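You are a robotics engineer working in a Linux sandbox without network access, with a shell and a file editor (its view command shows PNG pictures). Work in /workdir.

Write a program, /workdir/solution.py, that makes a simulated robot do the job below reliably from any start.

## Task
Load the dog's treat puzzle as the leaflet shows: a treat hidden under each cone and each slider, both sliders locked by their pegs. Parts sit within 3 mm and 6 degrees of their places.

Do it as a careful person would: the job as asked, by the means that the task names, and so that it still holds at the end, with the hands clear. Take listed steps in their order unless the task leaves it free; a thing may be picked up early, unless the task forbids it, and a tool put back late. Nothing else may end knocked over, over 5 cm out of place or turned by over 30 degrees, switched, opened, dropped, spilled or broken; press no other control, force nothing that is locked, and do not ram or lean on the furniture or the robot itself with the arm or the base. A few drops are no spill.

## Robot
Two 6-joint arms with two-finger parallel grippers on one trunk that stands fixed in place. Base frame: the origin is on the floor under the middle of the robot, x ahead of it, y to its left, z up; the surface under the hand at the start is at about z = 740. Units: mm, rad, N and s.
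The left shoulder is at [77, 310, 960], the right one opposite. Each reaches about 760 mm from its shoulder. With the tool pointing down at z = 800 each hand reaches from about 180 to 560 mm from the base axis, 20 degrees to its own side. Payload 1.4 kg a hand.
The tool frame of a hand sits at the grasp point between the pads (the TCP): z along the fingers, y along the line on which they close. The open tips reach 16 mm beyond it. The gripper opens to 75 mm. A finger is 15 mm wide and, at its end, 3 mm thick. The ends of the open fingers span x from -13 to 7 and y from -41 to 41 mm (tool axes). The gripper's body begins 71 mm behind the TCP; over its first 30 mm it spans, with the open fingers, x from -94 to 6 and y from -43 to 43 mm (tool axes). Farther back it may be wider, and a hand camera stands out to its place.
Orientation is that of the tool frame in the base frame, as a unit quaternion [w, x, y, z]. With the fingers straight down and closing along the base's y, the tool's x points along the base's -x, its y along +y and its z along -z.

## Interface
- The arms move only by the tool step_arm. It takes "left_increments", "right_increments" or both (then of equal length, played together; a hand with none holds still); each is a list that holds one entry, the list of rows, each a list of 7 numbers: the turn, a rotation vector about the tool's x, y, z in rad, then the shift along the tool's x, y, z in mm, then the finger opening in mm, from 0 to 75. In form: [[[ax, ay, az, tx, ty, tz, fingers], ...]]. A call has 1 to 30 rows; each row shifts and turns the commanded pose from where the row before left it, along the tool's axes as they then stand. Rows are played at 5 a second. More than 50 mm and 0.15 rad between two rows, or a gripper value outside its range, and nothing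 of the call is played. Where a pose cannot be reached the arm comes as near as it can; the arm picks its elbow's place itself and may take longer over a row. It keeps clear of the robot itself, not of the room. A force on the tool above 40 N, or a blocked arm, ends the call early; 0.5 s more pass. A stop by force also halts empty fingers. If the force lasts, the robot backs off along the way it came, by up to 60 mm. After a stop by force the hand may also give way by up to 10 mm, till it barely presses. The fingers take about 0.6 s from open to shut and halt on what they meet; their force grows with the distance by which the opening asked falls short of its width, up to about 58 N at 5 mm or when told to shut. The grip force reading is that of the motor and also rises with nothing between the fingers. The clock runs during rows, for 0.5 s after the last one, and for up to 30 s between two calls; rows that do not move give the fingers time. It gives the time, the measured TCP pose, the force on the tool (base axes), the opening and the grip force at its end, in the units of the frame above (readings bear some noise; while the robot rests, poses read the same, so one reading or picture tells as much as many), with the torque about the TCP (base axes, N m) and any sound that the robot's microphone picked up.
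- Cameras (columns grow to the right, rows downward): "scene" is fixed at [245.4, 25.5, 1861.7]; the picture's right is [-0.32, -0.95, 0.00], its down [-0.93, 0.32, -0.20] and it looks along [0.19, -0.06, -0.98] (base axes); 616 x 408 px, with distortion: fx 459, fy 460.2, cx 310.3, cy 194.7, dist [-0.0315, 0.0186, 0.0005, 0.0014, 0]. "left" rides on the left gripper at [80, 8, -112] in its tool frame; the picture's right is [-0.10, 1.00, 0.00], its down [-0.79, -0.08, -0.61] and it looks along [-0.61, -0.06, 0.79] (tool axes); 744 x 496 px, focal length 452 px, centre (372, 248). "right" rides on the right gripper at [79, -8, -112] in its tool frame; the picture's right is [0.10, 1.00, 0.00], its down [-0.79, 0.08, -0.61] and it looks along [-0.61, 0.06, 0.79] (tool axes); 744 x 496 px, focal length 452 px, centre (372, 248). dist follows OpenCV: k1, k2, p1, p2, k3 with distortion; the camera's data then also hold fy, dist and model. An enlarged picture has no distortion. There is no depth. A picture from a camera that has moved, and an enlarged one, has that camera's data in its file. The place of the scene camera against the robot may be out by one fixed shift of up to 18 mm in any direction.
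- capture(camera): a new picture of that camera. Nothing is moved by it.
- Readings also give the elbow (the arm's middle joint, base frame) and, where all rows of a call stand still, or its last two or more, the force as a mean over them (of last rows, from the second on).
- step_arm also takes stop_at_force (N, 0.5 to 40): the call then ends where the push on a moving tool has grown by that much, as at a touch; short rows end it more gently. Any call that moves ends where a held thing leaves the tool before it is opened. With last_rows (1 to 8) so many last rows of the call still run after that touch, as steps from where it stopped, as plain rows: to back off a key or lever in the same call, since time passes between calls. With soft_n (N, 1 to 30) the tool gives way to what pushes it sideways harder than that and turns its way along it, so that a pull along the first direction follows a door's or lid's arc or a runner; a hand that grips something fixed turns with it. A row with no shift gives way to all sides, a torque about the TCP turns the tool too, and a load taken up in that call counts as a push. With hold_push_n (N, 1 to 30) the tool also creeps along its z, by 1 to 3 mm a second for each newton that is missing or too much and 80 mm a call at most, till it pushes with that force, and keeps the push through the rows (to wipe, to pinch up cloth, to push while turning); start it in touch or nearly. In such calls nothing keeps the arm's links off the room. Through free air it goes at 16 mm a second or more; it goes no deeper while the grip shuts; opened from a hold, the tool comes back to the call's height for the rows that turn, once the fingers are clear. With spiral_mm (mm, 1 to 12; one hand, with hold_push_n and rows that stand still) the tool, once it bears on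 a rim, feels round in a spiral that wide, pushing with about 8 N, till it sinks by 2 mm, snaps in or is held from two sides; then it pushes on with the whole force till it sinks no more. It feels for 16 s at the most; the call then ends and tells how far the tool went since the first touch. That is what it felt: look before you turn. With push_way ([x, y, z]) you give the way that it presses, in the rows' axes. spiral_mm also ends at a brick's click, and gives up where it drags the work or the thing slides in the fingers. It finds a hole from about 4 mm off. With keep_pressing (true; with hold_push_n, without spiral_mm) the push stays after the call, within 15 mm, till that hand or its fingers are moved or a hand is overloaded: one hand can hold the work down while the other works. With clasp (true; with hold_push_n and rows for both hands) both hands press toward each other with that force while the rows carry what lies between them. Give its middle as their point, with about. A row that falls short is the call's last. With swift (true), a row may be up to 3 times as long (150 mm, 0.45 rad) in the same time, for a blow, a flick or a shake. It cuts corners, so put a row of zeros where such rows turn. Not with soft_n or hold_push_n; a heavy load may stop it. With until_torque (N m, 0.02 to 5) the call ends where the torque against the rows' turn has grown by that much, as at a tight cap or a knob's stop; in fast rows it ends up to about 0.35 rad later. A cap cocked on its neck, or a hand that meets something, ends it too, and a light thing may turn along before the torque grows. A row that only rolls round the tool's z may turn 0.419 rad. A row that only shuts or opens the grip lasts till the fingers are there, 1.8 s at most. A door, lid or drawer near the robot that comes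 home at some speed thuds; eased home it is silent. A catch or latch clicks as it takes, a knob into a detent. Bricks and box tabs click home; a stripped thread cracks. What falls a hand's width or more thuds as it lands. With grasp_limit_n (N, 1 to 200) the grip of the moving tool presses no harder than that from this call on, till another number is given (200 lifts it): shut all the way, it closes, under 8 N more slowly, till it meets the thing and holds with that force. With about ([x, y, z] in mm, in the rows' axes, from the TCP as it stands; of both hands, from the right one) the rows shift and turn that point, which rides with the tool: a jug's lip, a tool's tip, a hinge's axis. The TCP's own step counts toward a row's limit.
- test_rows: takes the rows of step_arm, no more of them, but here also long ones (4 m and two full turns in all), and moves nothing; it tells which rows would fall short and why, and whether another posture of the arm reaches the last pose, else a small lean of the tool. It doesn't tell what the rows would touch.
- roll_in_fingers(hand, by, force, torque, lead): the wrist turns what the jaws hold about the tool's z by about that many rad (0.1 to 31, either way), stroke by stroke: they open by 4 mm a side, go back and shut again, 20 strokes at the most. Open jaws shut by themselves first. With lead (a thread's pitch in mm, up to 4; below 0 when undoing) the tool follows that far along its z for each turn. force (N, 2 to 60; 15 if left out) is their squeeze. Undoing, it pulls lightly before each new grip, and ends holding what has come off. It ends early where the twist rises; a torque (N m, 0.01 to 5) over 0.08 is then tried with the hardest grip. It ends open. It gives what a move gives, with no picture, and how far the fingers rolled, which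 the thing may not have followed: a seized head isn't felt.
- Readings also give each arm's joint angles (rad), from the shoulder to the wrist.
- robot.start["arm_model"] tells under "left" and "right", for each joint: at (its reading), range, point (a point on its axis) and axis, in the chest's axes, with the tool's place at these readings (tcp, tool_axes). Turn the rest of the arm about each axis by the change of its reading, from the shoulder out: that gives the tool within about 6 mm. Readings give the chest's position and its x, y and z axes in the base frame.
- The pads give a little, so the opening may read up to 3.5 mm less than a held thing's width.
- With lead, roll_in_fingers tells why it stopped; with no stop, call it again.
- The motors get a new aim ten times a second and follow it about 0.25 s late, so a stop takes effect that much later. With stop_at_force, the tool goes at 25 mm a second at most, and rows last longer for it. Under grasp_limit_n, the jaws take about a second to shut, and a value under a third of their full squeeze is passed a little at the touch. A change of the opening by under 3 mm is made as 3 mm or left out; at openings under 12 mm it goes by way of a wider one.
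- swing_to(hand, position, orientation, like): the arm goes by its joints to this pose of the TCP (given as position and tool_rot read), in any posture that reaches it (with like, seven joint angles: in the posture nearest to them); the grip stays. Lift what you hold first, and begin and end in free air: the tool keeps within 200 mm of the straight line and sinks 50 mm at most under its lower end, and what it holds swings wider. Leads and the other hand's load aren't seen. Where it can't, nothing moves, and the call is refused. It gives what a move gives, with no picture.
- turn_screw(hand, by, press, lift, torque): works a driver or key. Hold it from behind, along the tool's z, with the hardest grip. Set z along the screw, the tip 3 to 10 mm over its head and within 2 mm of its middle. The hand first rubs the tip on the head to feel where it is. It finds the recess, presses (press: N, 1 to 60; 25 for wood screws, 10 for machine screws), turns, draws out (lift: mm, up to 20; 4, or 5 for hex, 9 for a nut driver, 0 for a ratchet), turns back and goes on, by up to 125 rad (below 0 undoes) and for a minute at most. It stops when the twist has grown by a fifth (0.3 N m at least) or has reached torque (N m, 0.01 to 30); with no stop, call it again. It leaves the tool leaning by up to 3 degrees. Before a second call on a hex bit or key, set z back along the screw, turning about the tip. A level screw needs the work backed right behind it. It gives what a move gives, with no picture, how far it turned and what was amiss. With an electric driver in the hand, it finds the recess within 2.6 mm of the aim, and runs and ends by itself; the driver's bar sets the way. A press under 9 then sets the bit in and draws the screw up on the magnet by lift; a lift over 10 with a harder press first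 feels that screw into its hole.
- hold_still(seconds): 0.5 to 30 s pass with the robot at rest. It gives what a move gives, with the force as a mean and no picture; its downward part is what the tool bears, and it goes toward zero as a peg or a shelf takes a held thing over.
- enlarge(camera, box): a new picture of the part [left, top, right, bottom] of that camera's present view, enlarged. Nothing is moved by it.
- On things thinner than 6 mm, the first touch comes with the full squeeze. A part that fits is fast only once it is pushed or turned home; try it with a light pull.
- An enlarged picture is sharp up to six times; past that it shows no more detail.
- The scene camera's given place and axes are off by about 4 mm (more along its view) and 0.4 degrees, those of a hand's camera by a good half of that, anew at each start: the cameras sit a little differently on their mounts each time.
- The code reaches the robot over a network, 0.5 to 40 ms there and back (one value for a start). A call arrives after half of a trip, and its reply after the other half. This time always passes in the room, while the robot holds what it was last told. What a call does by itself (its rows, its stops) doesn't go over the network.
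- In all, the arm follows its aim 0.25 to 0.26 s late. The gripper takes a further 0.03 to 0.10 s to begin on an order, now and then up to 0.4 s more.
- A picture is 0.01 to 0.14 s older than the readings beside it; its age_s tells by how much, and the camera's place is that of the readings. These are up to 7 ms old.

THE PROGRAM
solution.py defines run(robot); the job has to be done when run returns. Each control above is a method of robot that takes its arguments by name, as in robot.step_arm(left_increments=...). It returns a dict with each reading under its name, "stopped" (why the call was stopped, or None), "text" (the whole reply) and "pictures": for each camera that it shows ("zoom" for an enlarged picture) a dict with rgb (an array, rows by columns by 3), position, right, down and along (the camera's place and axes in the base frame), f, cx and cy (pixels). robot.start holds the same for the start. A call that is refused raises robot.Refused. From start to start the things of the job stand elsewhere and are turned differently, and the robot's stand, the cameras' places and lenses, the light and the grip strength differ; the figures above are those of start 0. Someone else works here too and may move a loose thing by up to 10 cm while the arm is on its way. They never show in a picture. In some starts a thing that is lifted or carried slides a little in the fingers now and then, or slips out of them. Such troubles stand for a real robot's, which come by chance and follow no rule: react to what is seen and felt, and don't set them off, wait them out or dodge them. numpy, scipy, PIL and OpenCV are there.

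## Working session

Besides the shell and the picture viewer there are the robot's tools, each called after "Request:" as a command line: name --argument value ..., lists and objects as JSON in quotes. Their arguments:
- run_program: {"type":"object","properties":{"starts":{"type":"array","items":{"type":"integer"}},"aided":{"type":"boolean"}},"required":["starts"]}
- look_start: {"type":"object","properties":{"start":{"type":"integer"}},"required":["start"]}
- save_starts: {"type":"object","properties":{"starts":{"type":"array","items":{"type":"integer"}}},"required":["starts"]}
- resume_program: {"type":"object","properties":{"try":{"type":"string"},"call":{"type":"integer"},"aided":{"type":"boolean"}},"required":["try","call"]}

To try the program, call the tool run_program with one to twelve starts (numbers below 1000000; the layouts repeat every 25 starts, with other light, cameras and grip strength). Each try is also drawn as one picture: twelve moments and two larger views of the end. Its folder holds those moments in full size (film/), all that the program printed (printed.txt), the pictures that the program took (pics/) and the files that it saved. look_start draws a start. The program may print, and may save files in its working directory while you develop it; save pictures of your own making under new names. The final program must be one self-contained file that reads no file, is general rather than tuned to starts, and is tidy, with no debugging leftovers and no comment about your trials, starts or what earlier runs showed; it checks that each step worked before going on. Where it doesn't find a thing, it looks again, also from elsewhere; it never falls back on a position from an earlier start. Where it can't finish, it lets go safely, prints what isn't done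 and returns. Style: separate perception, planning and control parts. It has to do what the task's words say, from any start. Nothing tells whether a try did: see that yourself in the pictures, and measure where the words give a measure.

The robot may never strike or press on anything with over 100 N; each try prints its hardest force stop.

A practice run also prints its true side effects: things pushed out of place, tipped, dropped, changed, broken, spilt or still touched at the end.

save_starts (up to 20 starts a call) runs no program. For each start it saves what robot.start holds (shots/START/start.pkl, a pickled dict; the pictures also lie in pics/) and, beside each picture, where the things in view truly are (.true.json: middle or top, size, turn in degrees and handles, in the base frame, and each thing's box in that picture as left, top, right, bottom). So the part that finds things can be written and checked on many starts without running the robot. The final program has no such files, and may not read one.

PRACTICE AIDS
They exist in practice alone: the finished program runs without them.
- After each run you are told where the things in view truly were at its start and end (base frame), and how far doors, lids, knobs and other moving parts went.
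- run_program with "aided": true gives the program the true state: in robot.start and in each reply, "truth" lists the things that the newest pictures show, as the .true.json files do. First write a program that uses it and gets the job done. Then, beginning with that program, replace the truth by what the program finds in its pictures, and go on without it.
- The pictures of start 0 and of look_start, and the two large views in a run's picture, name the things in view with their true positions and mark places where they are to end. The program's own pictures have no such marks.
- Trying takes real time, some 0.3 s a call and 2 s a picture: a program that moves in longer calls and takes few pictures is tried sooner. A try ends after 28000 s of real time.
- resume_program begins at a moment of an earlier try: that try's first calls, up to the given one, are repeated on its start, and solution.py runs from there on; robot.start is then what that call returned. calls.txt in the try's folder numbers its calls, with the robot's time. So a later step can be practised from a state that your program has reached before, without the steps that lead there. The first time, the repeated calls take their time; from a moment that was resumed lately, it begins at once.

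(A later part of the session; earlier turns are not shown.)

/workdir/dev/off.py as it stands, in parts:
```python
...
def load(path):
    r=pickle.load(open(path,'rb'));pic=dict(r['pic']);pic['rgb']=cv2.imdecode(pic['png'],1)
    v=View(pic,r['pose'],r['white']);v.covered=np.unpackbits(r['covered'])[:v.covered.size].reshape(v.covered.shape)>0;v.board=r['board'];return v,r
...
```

```bash
cd /workdir/dev; cat src/30_perception.py
```

```text
# ---------------------------------------------------------------- perception: pictures

COLOURS = {"cone": (-20, 20, 0.3), "treat": (20, 48, 0.25), "wood": (46, 70, 0.17),
           "peg": (68, 95, 0.4), "slider": (-150, -100, 0.25)}


def camera_pose(picture):
    left, _, right = np.linalg.svd(np.stack([picture["right"], picture["down"], picture["along"]], 1))
    pose = moved(*picture["position"])
    pose[:3, :3] = left @ right
    return pose


def grown(mask, pixels):
    return cv2.dilate(mask.astype(np.uint8), cv2.getStructuringElement(cv2.MORPH_ELLIPSE, (2 * pixels + 1,) * 2)) > 0


def opened(mask, pixels):
    return grown(~grown(~mask, pixels), pixels)


def blobs(mask, least):
    count, labels, stats, _ = cv2.connectedComponentsWithStats(mask.astype(np.uint8))
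    return [labels == index for index in range(1, count) if stats[index, cv2.CC_STAT_AREA] >= least]


class Lens:
    """A pinhole camera at a pose in the world."""

    def __init__(self, picture, pose):
        self.pose, self.focal = pose, float(picture["f"])
        self.centre = np.array([picture["cx"], picture["cy"]]) - 0.5
        self.size = np.array(picture["rgb"].shape[1::-1])

    @property
    def eye(self):
        return self.pose[:3, 3]

    def local(self, points):
        return (points - self.eye) @ self.pose[:3, :3]

    def pixels(self, points):
        local = self.local(points)
        return local[..., :2] / np.maximum(local[..., 2:], 5) * self.focal + self.centre

    def rays(self, pixels):
        flat = (np.asarray(pixels, float) - self.centre) / self.focal
        return np.concatenate([flat, np.ones_like(flat[..., :1])], -1) @ self.pose[:3, :3].T

    def at_height(self, pixels, height):
        rays = self.rays(pixels)
        return self.eye + rays * ((height - self.eye[2]) / np.minimum(rays[..., 2:], -1e-3))

    def lookup(self, image, pixels, outside):
        column, row = np.moveaxis(np.rint(np.clip(pixels, -9, 9999)).astype(int), -1, 0)
        inside = (column >= 2) & (column < self.size[0] - 2) & (row >= 2) & (row < self.size[1] - 2)
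        return np.where(inside, image[row * inside, column * inside], outside)

    def silhouette(self, pieces, pose):
        """Mask of the convex pieces when they stand at this pose."""
        mask = np.zeros(self.size[::-1], np.uint8)
        for piece in pieces:
            corners = np.clip(self.pixels(apply(pose, piece)), -4000, 4000)
            cv2.fillConvexPoly(mask, cv2.convexHull(np.rint(corners * 8).astype(np.int32)), 1, shift=3)
        return mask > 0


class View(Lens):
    """A white-balanced picture with its colour classes and a mask of what is covered."""

    def __init__(self, picture, pose, white):
        super().__init__(picture, pose)
        balanced = (picture["rgb"].astype(np.float32) + 3) * np.float32(white.mean() / white)
        self.image = cv2.GaussianBlur(balanced, (0, 0), 0.9)
        red, green, blue = np.moveaxis(np.log(cv2.GaussianBlur(balanced, (0, 0), 1.2)), -1, 0)
        self.light = (red + green + blue) / 3
        self.warmth = red - blue
        self.saturation = np.hypot(red - green, green - blue)
        hue = np.degrees(np.arctan2(green - blue, red - green))
        self.colour = {name: (hue > low) & (hue < high) & (self.saturation > least)
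                       for name, (low, high, least) in COLOURS.items()}
        glare = (picture["rgb"][..., 0] > 242) & (hue > 46) & (hue < 105) & (np.abs(self.saturation - 0.32) < 0.22)
        self.colour["wood"] |= glare
        self.colour["peg"] &= ~glare
        self.covered = np.zeros(hue.shape, bool)
        self.board = None

    def shows(self, points):
        """Which of these points are not hidden by the board, if its pose in this view is known."""
        if self.board is None:
            return np.ones(len(points), bool)
        to_board = inverse(self.board)
        return BOARD.shown(apply(to_board, points), apply(to_board, [self.eye])[0])

    def profiles(self, pixels, normals, reach):
        """Colours along short lines across the edges, at half-pixel steps."""
        steps = np.arange(-reach - 4, reach + 4.01, 0.5)
        lines = (pixels[:, None] + normals[:, None] * steps[:, None]).astype(np.float32)
        if not len(lines):
            return lines, np.zeros(lines.shape[:2] + (3,))
        colours = cv2.remap(self.image, lines[..., 0], lines[..., 1], cv2.INTER_CUBIC, borderMode=cv2.BORDER_REPLICATE)
        return lines, colours


def table_white(picture, pose, bare):
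    """The colour of the table in this picture, at the spots that the test calls bare; None if too few show."""
    lens = Lens(picture, pose)
    pixels = grid(range(4, lens.size[0], 8), range(4, lens.size[1], 8)).astype(int)
    colours = cv2.blur(picture["rgb"], (5, 5))[pixels[:, 1], pixels[:, 0]] + 3.0
    colours = colours[bare(lens.at_height(pixels, TABLE)) & (colours.min(1) > 50) & (colours.max(1) < 250)]
    if len(colours) < 200:
        return None
    colours = colours[colours.mean(1) >= np.median(colours.mean(1))]
    return np.median(colours / colours.mean(1, keepdims=True), 0)


# ---------------------------------------------------------------- perception: fitting edges

@dataclass
class Fit:
    pose: np.ndarray
    matched: int
    expected: int
    score: float

    @property
    def share(self):
        return self.matched / max(self.expected, 1)


def edge_normals(view, points, ways):
    pixels = view.pixels(points)
    tangent = unit(view.pixels(points + 0.1 * ways) - pixels)
    return pixels, np.stack([-tangent[:, 1], tangent[:, 0]], 1)


def strongest_peak(strength, allowed, reach, least):
    """Offset of the best peak on each profile, to a fraction of a pixel, and its strength (0 where there is none)."""
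    offsets = np.linspace(-reach, reach, strength.shape[1])
    peak = np.zeros_like(allowed)
    peak[:, 1:-1] = (strength[:, 1:-1] >= strength[:, :-2]) & (strength[:, 1:-1] > strength[:, 2:])
    score = (allowed & peak & (strength > least)) * np.minimum(strength, 5 * least)
    score = score * np.exp(-0.5 * (offsets / (0.8 * reach)) ** 2)
    row, best = np.arange(len(score)), np.clip(score.argmax(1), 1, len(offsets) - 2)
    before, top, after = (strength[row, best + step] for step in (-1, 0, 1))
    offset = offsets[best] + 0.25 * (before - after) / np.minimum(before - 2 * top + after, -1e-6)
    return np.where(score[row, best] > 0, offset, 0), np.where(score[row, best] > 0, top, 0)


def stiffness_of(doubt, yaw=0.0):
    """Inverse covariance for standard deviations of turns and shifts along level axes at this yaw."""
    axes = np.kron(np.eye(2), turned(Z, yaw)[:3, :3])
    return axes @ np.diag(np.asarray(doubt, float) ** -2) @ axes.T


def fit_edges(view, guess, match, reaches, stiffness, start=None):
    """Moves a pose until its edges lie on those of the picture.

    match(view, pose, reach) gives the edge points, their normals in the picture, the offsets found and their
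    weights; stiffness is the inverse covariance of the guess, for turns and shifts in world axes.
    """
    pose = guess if start is None else start
    for reach in reaches:
        points, normals, offsets, weights = match(view, pose, reach)
        local = view.local(points)
        slope = np.column_stack([normals, -np.sum(normals * local[:, :2], 1) / local[:, 2]]) / local[:, 2:]
        slope = view.focal * slope @ view.pose[:3, :3].T
        jacobian = np.hstack([np.cross(points - pose[:3, 3], slope), slope])
        drift, change = change_between(guess, pose), np.zeros(6)
        for _ in range(4):
            trust = weights / (1 + ((offsets - jacobian @ change) / (0.25 * reach)) ** 2) ** 2 * (2 / reach) ** 2
            information = jacobian.T @ (jacobian * trust[:, None]) + stiffness
            change = np.linalg.solve(information, jacobian.T @ (trust * offsets) - stiffness @ drift)
        pose = nudged(pose, change)
    misses = np.abs(offsets - jacobian @ change) / (0.5 * reach)
    return Fit(pose, int(np.sum((weights > 0) & (misses < 1))), len(misses), weights @ np.exp(-0.5 * misses ** 2))


def best_of(fits):
    return max(fits, key=lambda fit: fit.score)


def board_edges(view, pose):
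    """The board's edges that should show: points, pixels, normals towards the lower side, and which are outer."""
    shown = BOARD.shown(BOARD.points, apply(inverse(pose), [view.eye])[0])
    points, outward = apply(pose, BOARD.points[shown]), BOARD.outward[shown] @ pose[:3, :3].T
    pixels, normals = edge_normals(view, points, np.cross(pose[:3, 2], outward))
    normals *= np.sign(np.sum(normals * (view.pixels(points + 0.2 * outward) - pixels), 1))[:, None]
    return points, pixels, normals, BOARD.outer[shown]


def off_board(view):
    """Where the picture shows a finger or a part, so that it tells nothing about the board."""
    parts = np.any([view.colour[name] for name in ("cone", "treat", "peg", "slider")], 0)
    return grown(opened(parts, 2) | view.covered, 4)


def match_board(view, pose, reach, blocked):
    points, pixels, normals, outer = board_edges(view, pose)
    keep = ~view.lookup(blocked, pixels, True) & (view.local(points)[:, 2] > 20)
    points, pixels, normals, outer = points[keep], pixels[keep], normals[keep], outer[keep, None]
    lines, colours = view.profiles(pixels, normals, reach)
    light, warmth = colours.mean(2), colours[..., 0] - colours[..., 2]
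    level = (light[:, 3:-13] + light[:, 13:-3]) / 2 + 8
    darker, paler = ((values[:, 6:-10] - values[:, 10:-6]) / level for values in (light, warmth))
    wood = view.lookup(view.colour["wood"], lines, False)
    allowed = ~view.lookup(blocked, lines[:, 8:-8], True) & wood[:, 3:-13] & (outer | wood[:, 13:-3])
    strength = np.where(outer, np.maximum(paler, darker * (paler > 0)), darker)
    offsets, found = strongest_peak(strength, allowed, reach, 0.035)
    return points, normals, offsets, (found > 0) * 1.0


def fit_board(view, guess, doubt, reaches=(12, 8, 6, 4, 3, 2, 2)):
    return fit_edges(view, guess, partial(match_board, blocked=off_board(view)), reaches, stiffness_of(doubt))


def refind_board(view, guess):
    """Fits the board for a calibrated hand camera, from several starts within a few mm of the guess."""
    match, stiffness = partial(match_board, blocked=off_board(view)), stiffness_of([0.005] * 3 + [4, 4, 2.5])
    shifts = np.vstack([circle(0, 0, 1), circle(4, 2, 3), circle(-4, -2, 3)])
    return best_of(fit_edges(view, guess, match, (14, 10, 7, 5, 4, 3, 2, 2), stiffness, moved(*shift) @ guess)
                   for shift in shifts)


def search_board(view, guess):
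    """A rough pose of the board for a hand camera that may point several degrees off."""
    usable, blocked = grown(view.colour["wood"], 2), off_board(view)
    distances = []
    for channel in (view.light, view.warmth):
        across, down = (cv2.Sobel(channel, cv2.CV_32F, *order) / -8 for order in ((1, 0), (0, 1)))
        strong, way = (np.hypot(across, down) > 0.022) & usable & ~blocked, np.arctan2(down, across)
        for sector in range(12):
            edges = strong & (np.cos(way - sector * np.pi / 6) > 0.9)
            distances.append(cv2.distanceTransform((~edges).astype(np.uint8), cv2.DIST_L2, 3))
    distances = np.array(distances)
    points, pixels, normals, outer = board_edges(view, guess)
    near = np.flatnonzero(np.all((pixels > -60) & (pixels < view.size + 60), 1))[::3]
    layer = np.rint(np.arctan2(normals[near, 1], normals[near, 0]) / (np.pi / 6)).astype(int) % 12 + 12 * outer[near]
    random, scale = np.random.default_rng(0), np.array([0.05, 0.05, 0.04, 11, 11, 9])
    changes = random.normal(size=(4000, 6)) * scale
    for tolerance in (16, 12, 9, 7, 5, 4):
        turns = Rotation.from_rotvec(changes[:, :3]).as_matrix()
        seen = view.pixels(np.einsum("hij,nj->hni", turns, points[near] - view.eye) + view.eye + changes[:, None, 3:])
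        column, row = np.moveaxis(np.clip(np.rint(seen).astype(int), 0, view.size - 1), -1, 0)
        score = np.where(view.lookup(blocked, seen, True), 0.3,
                         np.exp(-0.5 * (distances[layer, row, column] / tolerance) ** 2)).sum(1)
        best = changes[np.argsort(-score)[:40]]
        first, second, third = best[random.integers(0, 40, (3, 900))]
        changes = np.vstack([best, first + (second - third) / 2 + random.normal(size=(900, 6)) * scale * 0.03])
    return nudged(moved(*view.eye), best[0]) @ moved(*-view.eye) @ guess


def part_edges(view, shape, pose):
    """A part's edges that should show: points, pixels, normals (outwards on the outline), and which are outline."""
    points, ways = shape.edges(apply(inverse(pose), [view.eye])[0])
    points = apply(pose, points)
    pixels, normals = edge_normals(view, points, ways @ pose[:3, :3].T)
    mask = view.silhouette(shape.pieces, pose)
    ahead, behind = (view.lookup(mask, pixels + step * normals, True) for step in (2.5, -2.5))
    normals[ahead & ~behind] *= -1
    keep = ~view.lookup(view.covered, pixels, True) & view.shows(points)
    return points[keep], pixels[keep], normals[keep], (ahead != behind)[keep]


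def match_outline(view, pose, reach, shape, mask):
    points, pixels, normals, outline = part_edges(view, shape, pose)
    points, pixels, normals = points[outline], pixels[outline], normals[outline]
    lines, _ = view.profiles(pixels, normals, reach)
    inside, free = view.lookup(mask, lines, False) * 1.0, ~view.lookup(view.covered, lines, True)
    strength = sum(inside[:, 8 - k:-8 - k] - inside[:, 8 + k:-8 + k] for k in (1, 3, 5, 7)) / 4
    offsets, found = strongest_peak(strength, free[:, :-16] & free[:, 16:], reach, 0.5)
    return points, normals, offsets, (found > 0) * 1.0


def match_creases(view, pose, reach, shape):
    points, pixels, normals, _ = part_edges(view, shape, pose)
    lines, colours = view.profiles(pixels, normals, reach)
    free = ~view.lookup(view.covered, lines, True)
    level = (colours[:, 3:-13] + colours[:, 13:-3]).mean(2) / 2 + 8
    strength = length(colours[:, 6:-10] - colours[:, 10:-6]) / level
    offsets, found = strongest_peak(strength, free[:, 4:-12] & free[:, 12:-4], reach, 0.04)
    return points, normals, offsets, np.minimum(found / 0.12, 1) ** 2


def part_mask(view, shape):
    mask = view.colour[shape.name]
    if shape is TREAT:
        top = opened(mask, 1)
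        mask = mask | (view.colour["cone"] & (view.saturation < 0.7) & grown(top, int(view.focal / 25)))
    return opened(mask, 1) & ~view.covered


def fit_creases(view, shape, guess, stiffness, start):
    return fit_edges(view, guess, partial(match_creases, shape=shape), (6, 4, 3, 3, 3), stiffness, start)


def fit_part(view, shape, guess, stiffness, loyalty=1.0):
    """Fits a part by its outline, then by its creases at several distances; loyalty favours the guess."""
    scale = view.focal / view.local(guess[:3, 3])[2]
    reaches = [round(max(scale * mm, 5)) for mm in (8, 5, 3, 1.5, 1)]
    rough = fit_edges(view, guess, partial(match_outline, shape=shape, mask=part_mask(view, shape)), reaches, stiffness)
    refine = partial(fit_creases, view, shape, guess, stiffness)
    nearer = unit(view.eye - apply(guess, [shape.height / 2 * UP])[0])
    kept = refine(guess)
    best = best_of([kept] + [refine(moved(*nearer * mm) @ rough.pose) for mm in (0, 1.5, 3, 4.5)])
    best = best_of([best] + [refine(moved(*nearer * mm) @ best.pose) for mm in (-2, -1, 1, 2)])
    return best if best.score > loyalty * kept.score else kept


def fit_seated(view, slot, near):
    """Fits the part that sits level in a slot; a slider is sought in its channel about the pose `near`."""
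    shape, home = slot.shape, slot.home[:3, 3]
    if shape is SLIDER:
        places = np.unique(np.maximum(abs(near[0, 3]) + np.arange(-9, 10, 1.5), abs(home[0])))
        places = moved(np.sign(home[0]) * places, *home[1:]) @ turned(Z, np.pi * (near[0, 0] < 0))
    else:
        places = moved(*np.vstack([circle(0, 0, 1), circle(1.6, 0, 6), circle(3.2, 0, 12)]).T) @ slot.home
    stiffness = stiffness_of([0.003, 0.003, 0.02, 3, 0.7 if shape is SLIDER else 3, 0.15], heading(view.board))
    scale = view.focal / view.local(apply(view.board, [home]))[0, 2]
    reaches = [round(max(scale * mm, 3)) for mm in (1.5, 1, 0.6, 0.3, 0, 0)]
    return best_of(fit_edges(view, view.board @ place, partial(match_creases, shape=shape), reaches, stiffness)
                   for place in places)


def slide_onto(view, shape, guess, mask, reach=22):
    """The guess shifted across the line of sight onto a mask; its score counts the pixels hit less those missed."""
    scale = view.focal / view.local(Thing(shape, guess).middle)[2]
    template, margin = view.silhouette(shape.pieces, guess), int(reach * scale)
    left, top, width, height = cv2.boundingRect(template.astype(np.uint8))
    if width * height < 50:
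        return Fit(guess, 0, 0, 0.0)
    worth = np.pad(np.where(mask, 1, np.where(view.covered, 0, -0.5)).astype(np.float32), margin)
    score = cv2.matchTemplate(worth[top:top + height + 2 * margin, left:left + width + 2 * margin],
                              template[top:top + height, left:left + width].astype(np.float32), cv2.TM_CCORR)
    shift = (np.array(cv2.minMaxLoc(score)[3]) - margin) / scale
    pose = moved(*view.pose[:3, :2] @ shift) @ guess
    outline = view.silhouette(shape.pieces, pose)
    return Fit(pose, (outline & mask).sum(), max((outline & ~view.covered).sum(), 0.4 * outline.sum()), score.max())


def search_part(view, shape, guesses, stiffness):
    """Fits a part from those of many guesses that cover its colour best."""
    mask = part_mask(view, shape)
    slid = sorted((slide_onto(view, shape, guess, mask) for guess in guesses), key=lambda fit: fit.score)
    return best_of(fit_part(view, shape, fit.pose, stiffness) for fit in slid[-6:])


def coverage(view, shape, pose, shown=True):
    """How much of what the board lets show of a part (or of what it should hide) has the part's colour."""
    inner = apply(pose, shape.corners * (0.7, 0.7, 0.9))
    pixels = view.pixels(inner[view.shows(inner) == shown])
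    pixels = pixels[~view.lookup(view.covered, pixels, True)]
    return view.lookup(part_mask(view, shape), pixels, False).mean() if len(pixels) > 12 else 0.0


def fingertip_shift(view, tool, opening):
    """How far the camera sits from its given place, in the tool frame; None if the tips do not stand out."""
    tips = apply(tool, [(5.5, side * opening / 2, TIP) for side in (1, -1)])
    pixels, reach = view.pixels(tips), view.focal / 22
    across = unit(pixels[0] - pixels[1])
    rows, columns = np.mgrid[:view.size[1], :view.size[0]]
    found = []
    for pixel, side in zip(pixels, (1, -1)):
        near = np.hypot(columns - pixel[0], rows - pixel[1]) < reach
        dark, bright = np.percentile(view.light[near], (4, 70))
        finger = opened(view.light < np.log((np.exp(dark) + np.exp(bright)) / 2), 1) & near
        if bright - dark < 0.45 or not 0.02 < finger.sum() / near.sum() < 0.55 or len(blobs(finger, 1)) > 1:
            return None
        spots = np.column_stack([columns[finger], rows[finger]])
        found.append(spots[np.argsort(spots @ (np.array([across[1], -across[0]]) * np.sign(across[0])
                                               - 0.7 * side * across))[-3:]].mean(0))
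    squares = [np.eye(3) - np.outer(ray, ray) for ray in unit(view.rays(found))]
    eye = np.linalg.solve(sum(squares), sum(square @ tip for square, tip in zip(squares, tips)))
    miss = max(length(square @ (tip - eye)) for square, tip in zip(squares, tips))
    return (eye - view.eye) @ tool[:3, :3] if miss < 0.5 and length(eye - view.eye) < 12 else None


def enlarged(robot, camera, lens, points):
    pixels = np.clip(lens.pixels(points), 0, lens.size)
    low, high = pixels.min(0), pixels.max(0)
    half = lens.size / 2 * np.clip(np.max((high - low) / lens.size), 1 / 6, 1)
    middle = np.clip((low + high) / 2, half, lens.size - half)
    box = [int(round(value)) for value in (*(middle - half), *(middle + half))]
    return robot.enlarge(camera=camera, box=box)["pictures"]["zoom"]
```

```bash
cd /workdir/dev; cat src/32_scene.py; cat trc.py off.py build.py e9.py; cat /tmp/r1.py /tmp/r2.py /tmp/r3.py /tmp/t3.py
```

```text
# ---------------------------------------------------------------- perception: finding things

def over_table(table, points, margin=0.0):
    x, y = points[..., 0], points[..., 1] - table[1, 3]
    return (x > TABLE_NEAR + margin) & (x < TABLE_FAR - margin) & (np.abs(y) < TABLE_HALF_WIDTH - margin)


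def find_table(view):
    """Pose of the table's middle line, from the steps in colour at its two side edges."""
    middles, score = np.arange(-320, 100, 4.0), 0
    for side in (1, -1):
        inner, outer = (view.pixels(apply(on_table(0, middles, 0), grid(range(250, 880, 10), [side * y], [0])))
                        for y in (TABLE_HALF_WIDTH - 9, TABLE_HALF_WIDTH + 9))
        step = sum(np.abs(view.lookup(channel, inner, np.nan) - view.lookup(channel, outer, np.nan))
                   for channel in (view.light, view.saturation))
        score += np.nansum(np.minimum(step, 0.4) * (view.lookup(view.saturation, inner, 1) < 0.13), 1)
    return on_table(0, middles[score.argmax()], 0)


def mosaic(tiles):
    """Joins enlarged pictures of one camera into a single picture."""
    focal = max(tile["f"] for tile in tiles)
    spans = np.array([(np.array([(0, 0), tile["rgb"].shape[1::-1]]) - (tile["cx"], tile["cy"])) * focal / tile["f"]
                      for tile in tiles])
    low, high = spans[:, 0].min(0), spans[:, 1].max(0)
    canvas = np.zeros((*np.ceil(high - low).astype(int)[::-1], 3), np.uint8)
    for tile, span in zip(tiles, spans):
        scale = focal / tile["f"]
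        shift = span[0] - low + (scale - 1) / 2
        cv2.warpAffine(tile["rgb"], np.array([[scale, 0, shift[0]], [0, scale, shift[1]]]), canvas.shape[1::-1],
                       canvas, cv2.INTER_LINEAR, cv2.BORDER_TRANSPARENT)
    return dict(tiles[0], rgb=canvas, f=focal, cx=-low[0], cy=-low[1])


def find_leaflet(view):
    """Pose of the middle of the leaflet's front edge, from the coloured marks printed on it."""
    x, y, yaw = grid(np.arange(540, 860, 5), np.arange(-400, 250, 5), np.radians(np.arange(-21, 22, 3))).T
    poses = on_table(x, y, yaw)
    hits = sum(view.lookup(view.colour[name], view.pixels(apply(
        poses @ turned(Y, LEAFLET_LEAN), [(0, *mark) for mark in marks])), False).sum(1)
        for name, marks in LEAFLET_MARKS.items())
    best = hits == hits.max()
    return on_table(*(np.median(values[best]) for values in (x, y, yaw))) if hits.max() >= 9 else None


def best_silhouette(view, pieces, blob, rests):
    """Of these resting poses, the one that covers a blob best when slid over it, and the share of it that is hit."""
    rows, columns = np.nonzero(blob)
    centre, middle = np.array([columns.mean(), rows.mean()]), np.vstack(pieces).mean(0, keepdims=True)
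    window = copy.copy(view)
    corners = apply(rests[0], np.vstack(pieces))
    spot = view.at_height(centre, corners[:, 2].mean())
    half = int(1.3 * length(corners - corners.mean(0)).max() * view.focal / max(view.local(spot)[2], 80)) + 2
    window.centre, window.size = view.centre - centre + half, np.array([2 * half + 1] * 2)
    low, high = np.array([columns.min(), rows.min()]), np.array([columns.max(), rows.max()])
    worth = np.pad(np.where(blob, 1, np.where(view.covered, 0, -1)).astype(np.float32), half)
    worth = worth[low[1]:high[1] + 2 * half + 1, low[0]:high[0] + 2 * half + 1]
    results = []
    for rest in rests:
        anchor = apply(rest, middle)[0]
        template = window.silhouette(pieces, moved(*view.at_height(centre, anchor[2]) - anchor) @ rest)
        _, score, _, place = cv2.minMaxLoc(cv2.matchTemplate(worth, template.astype(np.float32), cv2.TM_CCORR))
        score *= 1 if lean(rest) < 0.1 else 0.9
        results.append((score, moved(*view.at_height(low + place, anchor[2]) - anchor) @ rest))
    pose = max(results, key=lambda result: result[0])[1]
    outline = view.silhouette(pieces, pose)
    return pose, (outline & blob).sum() / max((outline & ~view.covered).sum(), 0.5 * outline.sum(), 1)


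def find_board(view, doubt):
    """The board's fit anywhere in the uncovered part of a view, or None."""
    wood = opened(view.colour["wood"] & ~view.covered, 2)
    fits = []
    for blob in sorted(blobs(wood, 3000), key=np.sum)[-2:]:
        pose, share = best_silhouette(view, BOARD.block.pieces, blob, on_table(0, 0, np.radians(np.arange(0, 180, 3))))
        if share > 0.35:
            fits += [fit_board(view, pose @ turned(Z, flip), doubt) for flip in (0, np.pi)]
    best = max(fits, key=lambda fit: fit.matched, default=None)
    return best if best and best.matched > 200 and best.share > 0.45 else None


def standing_poses(shape):
    return turned(Z, np.radians(np.arange(0, 180, 6)) if shape is SLIDER else [0.0])


def leaning_poses(shape):
    leans = turned(Y, np.radians(np.arange(15, 121, 15)))[:, None] @ standing_poses(shape)[::8]
    return shape.toppled(leans.reshape(-1, 4, 4), 18)


def settled(view, shape, pose):
    """The pose moved along the line of sight until the part rests on the board or on the table."""
    ray = Thing(shape, pose).middle - view.eye
    poses = moved(*np.outer(np.arange(-40, 40, 0.5), ray / -ray[2]).T) @ pose
    points = apply(inverse(view.board) @ poses, np.vstack([shape.corners, shape.corners * (0.5, 0.5, 1)]))
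    return poses[max(np.argmax(np.any(BOARD.surface(points, -1.5) > points[..., 2], 1)) - 1, 0)]


def locate(view, shape, blob):
    """The pose of the part that shows as this blob, on the table or else on the board, and how well it covers it."""
    lenient = copy.copy(view)
    others = np.any([view.colour[other.name] for other in SHAPES if other is not shape], 0)
    lenient.covered = view.covered | (view.silhouette(BOARD.block.pieces, view.board) | opened(others, 2)) & ~blob
    rests = np.concatenate([standing_poses(shape), shape.toppled(shape.fallen, 36)])
    pose, share = best_silhouette(lenient, shape.pieces, blob, raised(rests, TABLE))
    if coverage(view, shape, pose, shown=False) < 0.6:
        return pose, share
    rests = np.concatenate([standing_poses(shape), leaning_poses(shape)])
    pose, share = best_silhouette(view, shape.pieces, blob, raised(rests, TABLE + BOARD.SEAT))
    return settled(view, shape, pose), share


def find_things(view, shape):
    """All parts of a shape that show in the uncovered part of a view."""
    things = []
    bare = (view.saturation < 0.2) & (view.light > np.percentile(view.light, 90) - 0.9)
    queue = blobs(part_mask(view, shape), 40)
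    while queue:
        blob = queue.pop()
        spot = view.at_height(np.argwhere(blob).mean(0)[::-1], TABLE + shape.height / 2)
        size = 2 * shape.radius * shape.height * (view.focal / view.local(spot)[2]) ** 2
        if not 0.3 * size < blob.sum() < 8 * size:
            continue
        pose, share = locate(view, shape, blob)
        outline = grown(view.silhouette(shape.pieces, pose), 2)
        ring = grown(outline, 4) & ~outline & ~view.covered
        if share > 0.62 and ring.any() and (bare | view.colour["wood"])[ring].mean() > 0.4:
            things.append(Thing(shape, pose))
            queue += blobs(blob & ~outline, 40)
    return things


def find_in_slot(view, slot):
    """The pose on the board of the part that sits in a slot, or None if there is none."""
    places = straight(slot.home, slot.entry, 19 if slot.shape is SLIDER else 1)
    shares = [coverage(view, slot.shape, view.board @ place) for place in places]
    if max(shares) < 0.4:
        return None
    fit = fit_seated(view, slot, places[np.argmax(shares)])
    place = inverse(view.board) @ fit.pose
    seated = slot.shape in (TREAT, SLIDER) or length((place - slot.home)[:2, 3]) < 2
    return place if seated and fit.share > 0.5 and coverage(view, slot.shape, fit.pose) > 0.6 else None


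class SceneCamera:
    """The fixed camera, whose frame (set to the table's height) serves as the world frame."""

    def __init__(self, robot):
        self.robot, self.picture = robot, robot.start["pictures"]["scene"]
        self.pose = camera_pose(self.picture)
        white = table_white(self.picture, self.pose, partial(over_table, on_table(0, -110, 0), margin=130))
        self.white = np.ones(3) if white is None else white
        self.table = find_table(View(self.picture, self.pose, self.white))

    def look(self, points):
        """A view that holds these points, put together from four enlarged pictures."""
        lens = Lens(self.picture, self.pose)
        corners = np.clip(lens.pixels(points), 0, lens.size)
        middle, span = (corners.min(0) + corners.max(0)) / 2, np.ptp(corners, axis=0)
        size = lens.size * max(np.max(span / lens.size) * 0.55, 1 / 6)
        origins = np.clip(middle - size / 2 + grid((-1, 1), (-1, 1)) * np.maximum(span - size, 0) / 2, 0, lens.size - size)
        tiles = [self.robot.enlarge(camera="scene", box=[int(value) for value in (*origin, *(origin + size))])
                 for origin in np.unique(origins, axis=0)]
        return View(mosaic([tile["pictures"]["zoom"] for tile in tiles]), self.pose, self.white)


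"""debug monkeypatches"""
from dbg import *
import sol,time,os
LOG=open('log.txt','w',buffering=1);N=[0];TR=[None];REC={}
D=np.array([57.3,57.3,57.3,1,1,1])
def log(*a): print(f'[{N[0]}]',*a,file=LOG)
class Proxy:
    verbose=0
    def __init__(s,r): s.r=r;s.start=r.start;s.Refused=r.Refused
    def __getattr__(s,name):
        f=getattr(s.r,name)
        def g(**k):
            r=f(**k);N[0]+=1
            if 'truth' in r: TR[0]=r['truth']
            if name=='step_arm':
                h='left' if 'left_increments' in k else 'right';rows=k[h+'_increments'][0]
                o={a:b for a,b in k.items() if 'incr' not in a}
                s.last=f"  step {h[0]} n={len(rows)} t={r['time_s']:.0f} {o or ''} F={np.array(r[h+'_contact_force'])} w={r[h+'_width']} g={r[h+'_grasp_force']}"+(f" STOP {r['stopped']}" if r['stopped'] else '')
                extra=[l for l in r['text'].split('\n') if not l.startswith(('left','right','time_s','chest'))]
                extra+=[l for l in r['text'].split('\n') if 'out of reach' in l]
                if extra: log('  TEXT',' / '.join(extra)[:400])
                if getattr(s,'verbose',0): log(r['text'],[k for k in r])
            return r
        return g
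def wrap(obj,name,after=None,before=None):
    f=getattr(obj,name)
    def g(*a,**k):
        if before: before(*a,**k)
        r=f(*a,**k)
        if after: after(r,*a,**k)
        return r
    setattr(obj,name,g)
os.makedirs('d',exist_ok=True)
def sv(name,im): cv2.imwrite(f'd/{N[0]:04d}_{name}.jpg',im,[1,88])
def rec(kind,view,**k):
    pickle.dump(dict(kind=kind,n=N[0],pic=view.pic,pose=view.pose,white=view.white,covered=np.packbits(view.covered),board=view.board,**k),open(f'd/{N[0]:04d}_{kind}.pkl','wb'))
def a_view(r,self,picture,pose,white): self.pic={k:picture[k] for k in ('f','cx','cy')};self.pic['png']=cv2.imencode('.png',picture['rgb'])[1];self.white=white
wrap(View,'__init__',a_view)
wrap(Arm,'play',lambda r,s,*a,**k:log(s.robot.last,'lag',(s.reading-s.command)[:3,3],'q',np.degrees(s.joints).round()))
def a_part(f,view,shape,guess,doubt,*a,**k):
    if QUIET[0]: return
    log(f' fit {shape.name} {f.matched}/{f.expected}',change_between(guess,f.pose)*D,'at',f.pose[:3,3]);sv(shape.name,label(draw_part(view,shape,f.pose),str(N[0])));rec('part',view,shape=shape.name,guess=guess,doubt=doubt,fit=f.pose)
wrap(sol,'fit_part',a_part)
def a_board(f,view,guess,doubt,*a,**k):
    if view.eye[2]>1200: return
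    log(f' fit board {f.matched}/{f.expected}',change_between(guess,f.pose)*D);sv('board',label(draw_board(view,f.pose),str(N[0])));rec('board',view,guess=guess,doubt=doubt,fit=f.pose)
wrap(sol,'fit_board',a_board)
QUIET=[0]
def a_slide(r,v,sh,g,*a):
    if not QUIET[0]: log(' slide',(r.pose-g)[:3,3],round(r.share,2));sv('look',draw_part(v,sh,r.pose));rec('look',v,shape=sh.name,guess=g)
wrap(sol,'slide_onto',a_slide)
def a_search(f,view,shape,guesses,doubt):
    QUIET[0]=0;g=guesses[len(guesses)//2];log(f' SEARCH {shape.name} {f.matched}/{f.expected}',change_between(g,f.pose)*D);sv('search',label(draw_part(view,shape,f.pose),str(N[0])));rec('search',view,shape=shape.name,guesses=guesses,doubt=doubt,fit=f.pose)
wrap(sol,'search_part',a_search,lambda *a:QUIET.__setitem__(0,1))
wrap(sol,'refind_board',lambda f,view,guess:(log(f' refind board {f.matched}/{f.expected}',change_between(guess,f.pose)*D),sv('board',label(draw_board(view,f.pose),str(N[0]))),rec('refind',view,guess=guess,fit=f.pose)))
wrap(sol,'fingertip_shift',lambda r,v,tool,o:(log(' tips',r),sv('tips',bgr(v)),rec('tips',v,tool=tool,opening=o)))
def tilt(g): return int(round(np.degrees(np.arctan2(-g[2,0],-g[2,2]))))
wrap(Planner,'next_transfer',lambda t,s,*a,**k:log('TRANSFER',t and (t.hand,t.thing.shape.name,t.thing.pose[:3,3],'tilt',tilt(t.grip),t.slot and t.slot.name,round(t.cost,2))))
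wrap(Planner,'righting',lambda t,s,*a,**k:log('RIGHTING',t.hand,t.thing.shape.name,t.thing.middle,'lean',np.degrees(lean(t.thing.pose)).round(),'grip tilt',tilt(t.grip),'world tilt',tilt(t.thing.pose@t.grip),'to',t.spot[:3,3],'lean',np.degrees(lean(t.spot)).round(),round(t.cost,2)))
wrap(Handler,'examine',lambda r,s,t,p:log('EXAMINED',s.hand,t.shape.name,t.middle,'axis',t.pose[:3,2],t in s.world.loose))
def a_held(r,s,*a,**k):
    if s.held is None: return
    h=s.held.pose;p=s.arm.pose@h;o=''
    if s.board is not None: b=inverse(s.board)@p;o=f'on board {b[:3,3]} axis {b[:2,2]*57.3} yaw {np.degrees(heading(b)):.1f}'
    log('  held',h[:3,3],'ax',h[:3,2],o)
wrap(Handler,'check_held',a_held)
def truth_on_board():
    T=TR[0] or [];b=[t for t in T if 'board' in t['name']]
    if not b: return
    B=on_table(*b[0]['centre'][:2],np.radians(b[0]['yaw']));o=[]
    for t in T:
        p=apply(inverse(B),[t['centre']])[0]
        if t is not b[0] and abs(p[0])<170 and abs(p[1])<110: o.append(f"{t['name'].split()[-1]} {p.round(1)} t{t['tilt']}")
    log('  TRUTH board',b[0]['centre'],b[0]['yaw'],'; '.join(o))
def a_survey(r,s,*a,**k):
    w=s.world;log('SURVEY board',w.board[:2,3],np.degrees(heading(w.board)).round(1),[(t.shape.name[0]+('' if t.upright else f'/{np.degrees(lean(t.pose)):.0f}')+'B'*int(t.on_board),*t.middle[:2].round().astype(int).tolist()) for t in w.loose],'placed',' '.join(f'{x.shape.name[0]}{w.offset(x).round(1)}' for x in w.placed));truth_on_board()
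wrap(Job,'survey',a_survey)
def odd():
    o=[(t['name'].split()[-1],t['centre'],t['tilt']) for t in TR[0] or [] if t.get('tilt',0)>8]
    if o: log('  TILTED',o)
wrap(Job,'survey',lambda *a:odd())
wrap(SceneCamera,'look',lambda v,s,p:(sv('scene',bgr(v)),rec('scene',v)))
wrap(Handler,'look_around',lambda r,s,p:log('LOOK_AROUND',s.hand,p[:3,3],[(t.shape.name[0],*t.pose[:3,3].round().astype(int).tolist()) for t in s.world.loose]))
for n in ('pick','place','set_down','release','align','insert','slide','centre_treat','reach_slider','let_go','seat'): wrap(Handler,n,before=lambda s,*a,n=n,**k:log(n.upper()))
_init=Setback.__init__
def _sb(s,*a): log('SETBACK',*a);_init(s,*a)
Setback.__init__=_sb
def ready(job,hands):
    for h in hands:
        for k in range(3):
            job.park();job.survey()
            try: job.calibrate(h);break
            except Setback: pass

wrap(Arm,'stir',before=lambda s,r:log('STIR',r))

JOB=[None]
wrap(Job,'__init__',lambda r,s,*a:JOB.__setitem__(0,s))
class Pk(pickle.Pickler):
    def persistent_id(s,o):
        if isinstance(o,Proxy): return ('robot',0)
        if isinstance(o,Slot): return ('slot',o.name)
        if isinstance(o,Shape): return ('shape',o.name)
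        if isinstance(o,np.ndarray) and o.ndim==3 and o.dtype==np.uint8: return ('img',o.shape)
def snap(tag,*extra):
    os.makedirs('state',exist_ok=True);Pk(open(f'state/{N[0]:04d}_{tag}.pkl','wb')).dump((JOB[0],extra))
def restore(robot,path):
    class U(pickle.Unpickler):
        def persistent_load(s,p): return robot if p[0]=='robot' else np.zeros(p[1],np.uint8) if p[0]=='img' else SH[p[1]] if p[0]=='shape' else [x for x in SLOTS if x.name==p[1]][0]
    job,extra=U(open(path,'rb')).load();JOB[0]=job;N[0]=int(os.path.basename(path)[:4]);return job,extra
wrap(Job,'step',before=lambda s:snap('step'))
wrap(Handler,'place',before=lambda s,slot:snap('place',s,slot),after=lambda r,s,slot:snap('placed',s,slot))

def a_seat(f,view,slot,place):
    shape=slot.shape
    b=inverse(view.board)@f.pose;cov=coverage(view,shape,f.pose);who='scene' if view.eye[2]>1200 else 'hand'
    log(f' seated {who} {shape.name} {f.matched}/{f.expected} score {f.score:.0f} cov {cov:.2f}',b[:3,3],np.degrees(heading(b)).round(1));
    if who=='hand': sv('seat'+who,label(draw_part(view,shape,f.pose,draw_board(view,view.board)),str(N[0])));rec('seat'+who,view,shape=shape.name,slot=slot.name,place=place,fit=f.pose)
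wrap(sol,'fit_seated',a_seat)
wrap(Planner,'stroking',lambda r,s,slot:log('STROKING',slot.name,r[0],tilt(r[1]),np.degrees(bearing(r[1])).round()))
wrap(Planner,'sliding',lambda r,s,slot:log('SLIDING',slot.name,r[0],tilt(r[1]),np.degrees(bearing(r[1])).round()))
from dbg import *
import glob,os,time,sol
def load(path):
    r=pickle.load(open(path,'rb'));pic=dict(r['pic']);pic['rgb']=cv2.imdecode(pic['png'],1)
    v=View(pic,r['pose'],r['white']);v.covered=np.unpackbits(r['covered'])[:v.covered.size].reshape(v.covered.shape)>0;v.board=r['board'];return v,r
def recs(run,kind): return sorted(glob.glob(f'/workdir/runs/{run}*/d/*_{kind}.pkl'))
import glob,sys
src=''.join(open(f).read() for f in sorted(glob.glob('/workdir/dev/src/[0-9]*.py'))).rstrip()+'\n'
open('/workdir/dev/sol.py','w').write(src)
if len(sys.argv)>1:
    if sys.argv[1]=='final': open('/workdir/solution.py','w').write(src)
    else: open('/workdir/solution.py','w').write("import sys\nsys.path.insert(0,'/workdir/dev')\n"+open('/workdir/dev/'+sys.argv[1]+'.py').read())
from trc import *
def run(robot):
    p=Proxy(robot);p.verbose=1
    job,_=restore(p,'/workdir/runs/026_start2/state/0056_step.pkl')
    job.park();job.survey()
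    t=job.planner.next_transfer(TREAT)
    H=job.use(t.hand);H.arm.opening=48
    H.travel(raised(t.thing.pose @ t.grip @ moved(0, 0, -LOOK_BACK), 12), rest=8)
import sys,os; sys.path.insert(0,'/workdir/dev');os.chdir('/tmp')
from trc import *
import glob,time
for s in (8,10,11):
    f=sorted(glob.glob(f'/workdir/runs/031_start{s}/state/*_step.pkl'))[-1]
    job,_=restore(None,f);p,w=job.planner,job.world
    h=job.handlers['right'];arm=h.arm
    print(s,'table',w.table[:2,3],'pose',arm.pose[:3,3],'q',np.degrees(arm.joints).round(),'offs',np.degrees(p.calibration._parts('right')[1]).round(1))
    goals=p.parking_poses('right',job.scene.pose[:3,3]);print(len(goals),goals[:,:2,3].round().tolist())
    pts=np.vstack([body_points('right',75),tip_points(75)])
    print(' start clearance',w.clearance(apply(arm.pose,pts)), 'room',p.calibration.room('right',arm.joints))
    for g in goals[:3]:
        print('  goal q',np.degrees(p.calibration.read_joints('right',g)).round(),w.clearance(apply(g,pts)),p.route('right',arm.pose,g,pts) is not None)
import sys,os; sys.path.insert(0,'/workdir/dev');os.chdir('/tmp')
from trc import *
import glob,time
job,_=restore(None,'/workdir/runs/031_start25/state/0319_step.pkl');p,w=job.planner,job.world
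print([(t.shape.name,t.pose[:2,3].round().tolist()) for t in w.loose], w.table[:2,3], w.leaflet[:3,3])
t=p.next_transfer(SLIDER);h=job.handlers[t.hand];arm=h.arm;hand=t.hand
goal=look_pose(t.thing.pose@t.grip);start=arm.pose
print(start[:3,3],np.degrees(arm.joints).round(),goal[:3,3],np.degrees(p.calibration.read_joints(hand,goal)).round(),np.degrees(p.calibration._parts('right')[1]).round(1))
points=np.vstack([body_points(hand,42),tip_points(42)])
self=p
to_joints = partial(self.calibration.read_joints, hand)
ends = np.minimum(self.calibration.room(hand, to_joints(np.array([start, goal]))).min(0), EASY_ROOM)
print('ends',ends)
for lift, swing in itertools.product((0, 20, 40, 65, 95, 130), (False, True)):
    height = min(start[2, 3], goal[2, 3]) + lift
    tops = [raised(pose, max(height - pose[2, 3], 0)) for pose in (start, goal)]
    across = np.linspace(*to_joints(np.array(tops)), 30) if swing else to_joints(straight(*tops, 30))
    room = self.calibration.room(hand, across)
    poses = self.calibration.true_pose(hand, across)
    reach = length(poses[:, :2, 3] - shoulder(hand)[:2])
    cl=self.world.clearance(apply(poses, points))
    print(lift,swing,room.min(0).round(2),np.all(room > np.minimum(EASY_ROOM / 2, ends) - 0.1 * np.maximum(ends, 0.1)),reach.min()>min(reach[0], reach[-1], 260) - 15,cl.min().round(1),cl.argmin(),poses[cl.argmin(),:3,3])
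for q in ([0,0,1.85,1.0,0,0],[0,0,1.75,1.0,0,0],[0,-.15,1.95,1.05,0,0],[0,-.2,2.0,1.05,0,0],[0,-.3,2.1,1.05,0,0]):
    print(q,tool_pose('right',np.array(q))[:3,3]-shoulder('right')*(1,1,0))
import sys,os; sys.path.insert(0,'/workdir/dev');os.chdir('/tmp')
from trc import *
import glob,time,json
job,_=restore(None,sorted(glob.glob('/workdir/runs/031_start27/state/*_step.pkl'))[-1]);p,w=job.planner,job.world
th=[t for t in w.loose if t.shape is SLIDER][0];print(th.pose[:3,3],np.degrees(heading(th.pose)), w.leaflet[:3,3])
T=np.radians(np.arange(40,71,2.5));g=grips_on(SLIDER,T);tools=th.pose@g
for hand in SIDE:
    room=p.calibration.room(hand,p.calibration.read_joints(hand,tools))
    for i,t in enumerate(T):
        j=room[i,:,2].argmax();tool=tools[i,j]
        body=apply(tool,body_points(hand,42))
        print(hand,np.degrees(t).round(),'elbow room',room[i,j].round(2),'cam z',(body[:,2].min()-TABLE).round(1),'clear',w.clearance(body,th).round(1), 'tips',w.clearance(apply(tool,tip_points(42)),th).round(1))
import sys,os,re; sys.path.insert(0,'/workdir/dev');os.chdir('/tmp')
from off import *
D=np.array([57.3,57.3,57.3,1,1,1])
def fit2(view, shape, guess, stiffness):
    scale = view.focal / view.local(guess[:3, 3])[2]
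    reaches = [round(max(scale * mm, 3)) for mm in (2.5, 2, 1.3, 0.8, 0.4, 0, 0)]
    aside = np.vstack([circle(0, 0, 1), circle(2.5, 0, 6), circle(5,0,10)]) @ view.pose[:3, :3].T
    fits=[fit_edges(view, guess, partial(match_creases, shape=shape), reaches, stiffness, moved(*shift) @ guess) for shift in aside]
    return best_of(fits),[int(f.score) for f in fits]
ims=[]
for run,ns in ((30,(540,558,576,612,780)),(26,(938,590,665)),(28,(1044,1046,1049)),(31,(389,)),(9,(480,)),(4,(239,241))):
    for n in ns:
        v,r=load(f'/workdir/runs/031_start{run}/d/{n:04d}_part.pkl');sh=SH[r['shape']]
        t0=time.time();f=fit_part(v,sh,r['guess'],r['doubt']);t1=time.time();g,sc=fit2(v,sh,r['guess'],r['doubt'])
        print(run,n,sh.name,f'{f.matched}/{f.expected} {f.score:.0f}',f'-> {g.matched}/{g.expected} {g.score:.0f}',change_between(r['guess'],g.pose)*D,sc,round(t1-t0,2),round(time.time()-t1,2))
        cv2.imwrite(f'/tmp/f_{run}_{n}.jpg',draw_part(v,sh,best_of([f,g]).pose));ims.append(f'/tmp/f_{run}_{n}.jpg')
os.system('rm -f /tmp/m.png; cd /workdir/dev; python3 mont.py /tmp/m.png 4 470 '+' '.join(ims))
```

```bash
cd /workdir; ls shots | head -40; python3 - <<'E'
import json,glob,numpy as np,scipy
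print(scipy.__version__)
for s in range(12):
    f=glob.glob(f'/workdir/shots/{s}/**/*scene*.true.json',recursive=True)
    if not f: continue
    T=json.load(open(f[0]));T=T if isinstance(T,list) else T.get('things',T)
    o=[]
    for t in T:
        n=t['name']
        if not any(k in n for k in ('treat','cone','peg','slider')) or 'board' in n or 'leaflet' in n: continue
        c=np.array(t.get('centre',t.get('top')))
        o.append((round(min(np.hypot(c[0]-60,c[1]-y) for y in (300,-300))),n.split()[-1][:3],int(c[0]),int(c[1])))
    print(s,len(o),sorted(o)[::-1][:4],'x',min(a[2] for a in o),max(a[2] for a in o),'y',min(a[3] for a in o),max(a[3] for a in o))
E
cat /workdir/dev/ed.py; cat /tmp/j1.py | head -30
```

```text
0
1
10
11
2
3
4
5
6
7
8
9
1.16.1
0 12 [(634, 'sli', 694, -287), (616, 'sli', 630, 67), (545, 'peg', 594, 189), (510, 'peg', 569, -272)] x 316 694 y -473 226
1 12 [(648, 'sli', 707, -344), (611, 'peg', 670, -271), (558, 'con', 593, -464), (553, 'sli', 588, 137)] x 307 707 y -464 301
2 12 [(706, 'sli', 718, 44), (678, 'peg', 727, 179), (610, 'con', 641, 115), (590, 'sli', 646, -369)] x 286 727 y -495 214
3 11 [(643, 'peg', 698, -222), (618, 'sli', 678, -317), (618, 'sli', 639, 85), (533, 'con', 591, 253)] x 369 698 y -451 326
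4 12 [(659, 'sli', 668, 46), (649, 'sli', 692, -447), (570, 'con', 615, 169), (563, 'con', 552, -574)] x 332 692 y -574 227
5 12 [(653, 'peg', 706, 203), (596, 'con', 634, -461), (579, 'sli', 607, 109), (538, 'con', 597, 276)] x 347 706 y -485 276
6 12 [(603, 'sli', 612, 57), (570, 'con', 600, -481), (555, 'peg', 609, 220), (550, 'sli', 604, -381)] x 200 612 y -492 220
7 12 [(662, 'con', 671, -555), (626, 'sli', 620, -20), (620, 'peg', 654, 124), (575, 'sli', 611, -463)] x 349 671 y -555 208
8 12 [(642, 'sli', 697, 221), (591, 'peg', 651, 307), (555, 'sli', 612, -245), (490, 'con', 550, 293)] x 292 697 y -353 341
9 12 [(598, 'sli', 614, 75), (546, 'peg', 604, 253), (530, 'con', 574, -428), (497, 'sli', 557, -313)] x 290 614 y -428 279
10 12 [(684, 'peg', 739, 220), (671, 'sli', 730, -334), (573, 'con', 633, -306), (536, 'tre', 596, 315)] x 336 739 y -334 315
11 12 [(618, 'peg', 650, 116), (580, 'sli', 640, -323), (554, 'sli', 560, 62), (489, 'con', 476, 43)] x 246 650 y -594 198
def edit(p,*pairs):
    p='/workdir/dev/'+p;s=open(p).read()
    for a,b in pairs:
        assert s.count(a)==1,(p,a,s.count(a))
        s=s.replace(a,b)
    open(p,'w').write(s)
def between(p,a,b,new):
    p='/workdir/dev/'+p;s=open(p).read();i=s.index(a);j=s.index(b,i) if b else len(s);open(p,'w').write(s[:i]+new+s[j:])
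import sys,os,re; sys.path.insert(0,'/workdir/dev');os.chdir('/tmp')
from trc import *
import glob
rows=[]
for d in sorted(glob.glob('/workdir/runs/03[01]_*')):
    L=open(d+'/log.txt').read().split('\n')
    for f in sorted(glob.glob(d+'/state/*_placed.pkl')):
        try: job,(h,slot)=restore(None,f)
        except Exception as e: print(f,e);continue
        if slot.shape is not TREAT: continue
        n=int(os.path.basename(f)[:4]);i=max(k for k,l in enumerate(L) if l.startswith(f'[{n}]   step'))
        held=[l for l in L[:i] if ' held ' in l][-1];nums=[np.array(x.split(),float) for x in re.findall(r'\[([-\d. e]+)\]',held)[1:]]
        grip=[l for l in L[:i-1] if ' step ' in l][-1];w,g=map(float,re.search(r'w=(\S+) g=(\S+)',grip).groups())
        nxt=[l for l in L[i:] if 'seated scene treat' in l][:5]
        P=[np.array(re.search(r'cov \S+ \[([^\]]+)\]',l).group(1).split(),float) for l in nxt]
        P=[p for p in P if length((p-slot.home[:3,3])[:2])<6]
        if not P: continue
        tool=inverse(h.board)@h.arm.reading;b=bearing(tool);R=turned(Z,b)[:2,:2]
        jump=(P[0]-nums[2])[:2]@R;aim=(nums[2]-slot.home[:3,3])[:2]@R
        rows.append((*jump,*aim,nums[2][2],np.degrees(tool_tilt(tool)),w,g,*(nums[3]@R),*nums[0],'slider' in slot.name,h.hand=='left',length((P[0]-slot.home[:3,3])[:2])))
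o=np.array(rows,float);np.set_printoptions(linewidth=200,threshold=99999,precision=1,suppress=True)
print('fwd side | aim | z tilt w g | axis | held xyz | slider left off');print(o[np.argsort(o[:,-1])])
```

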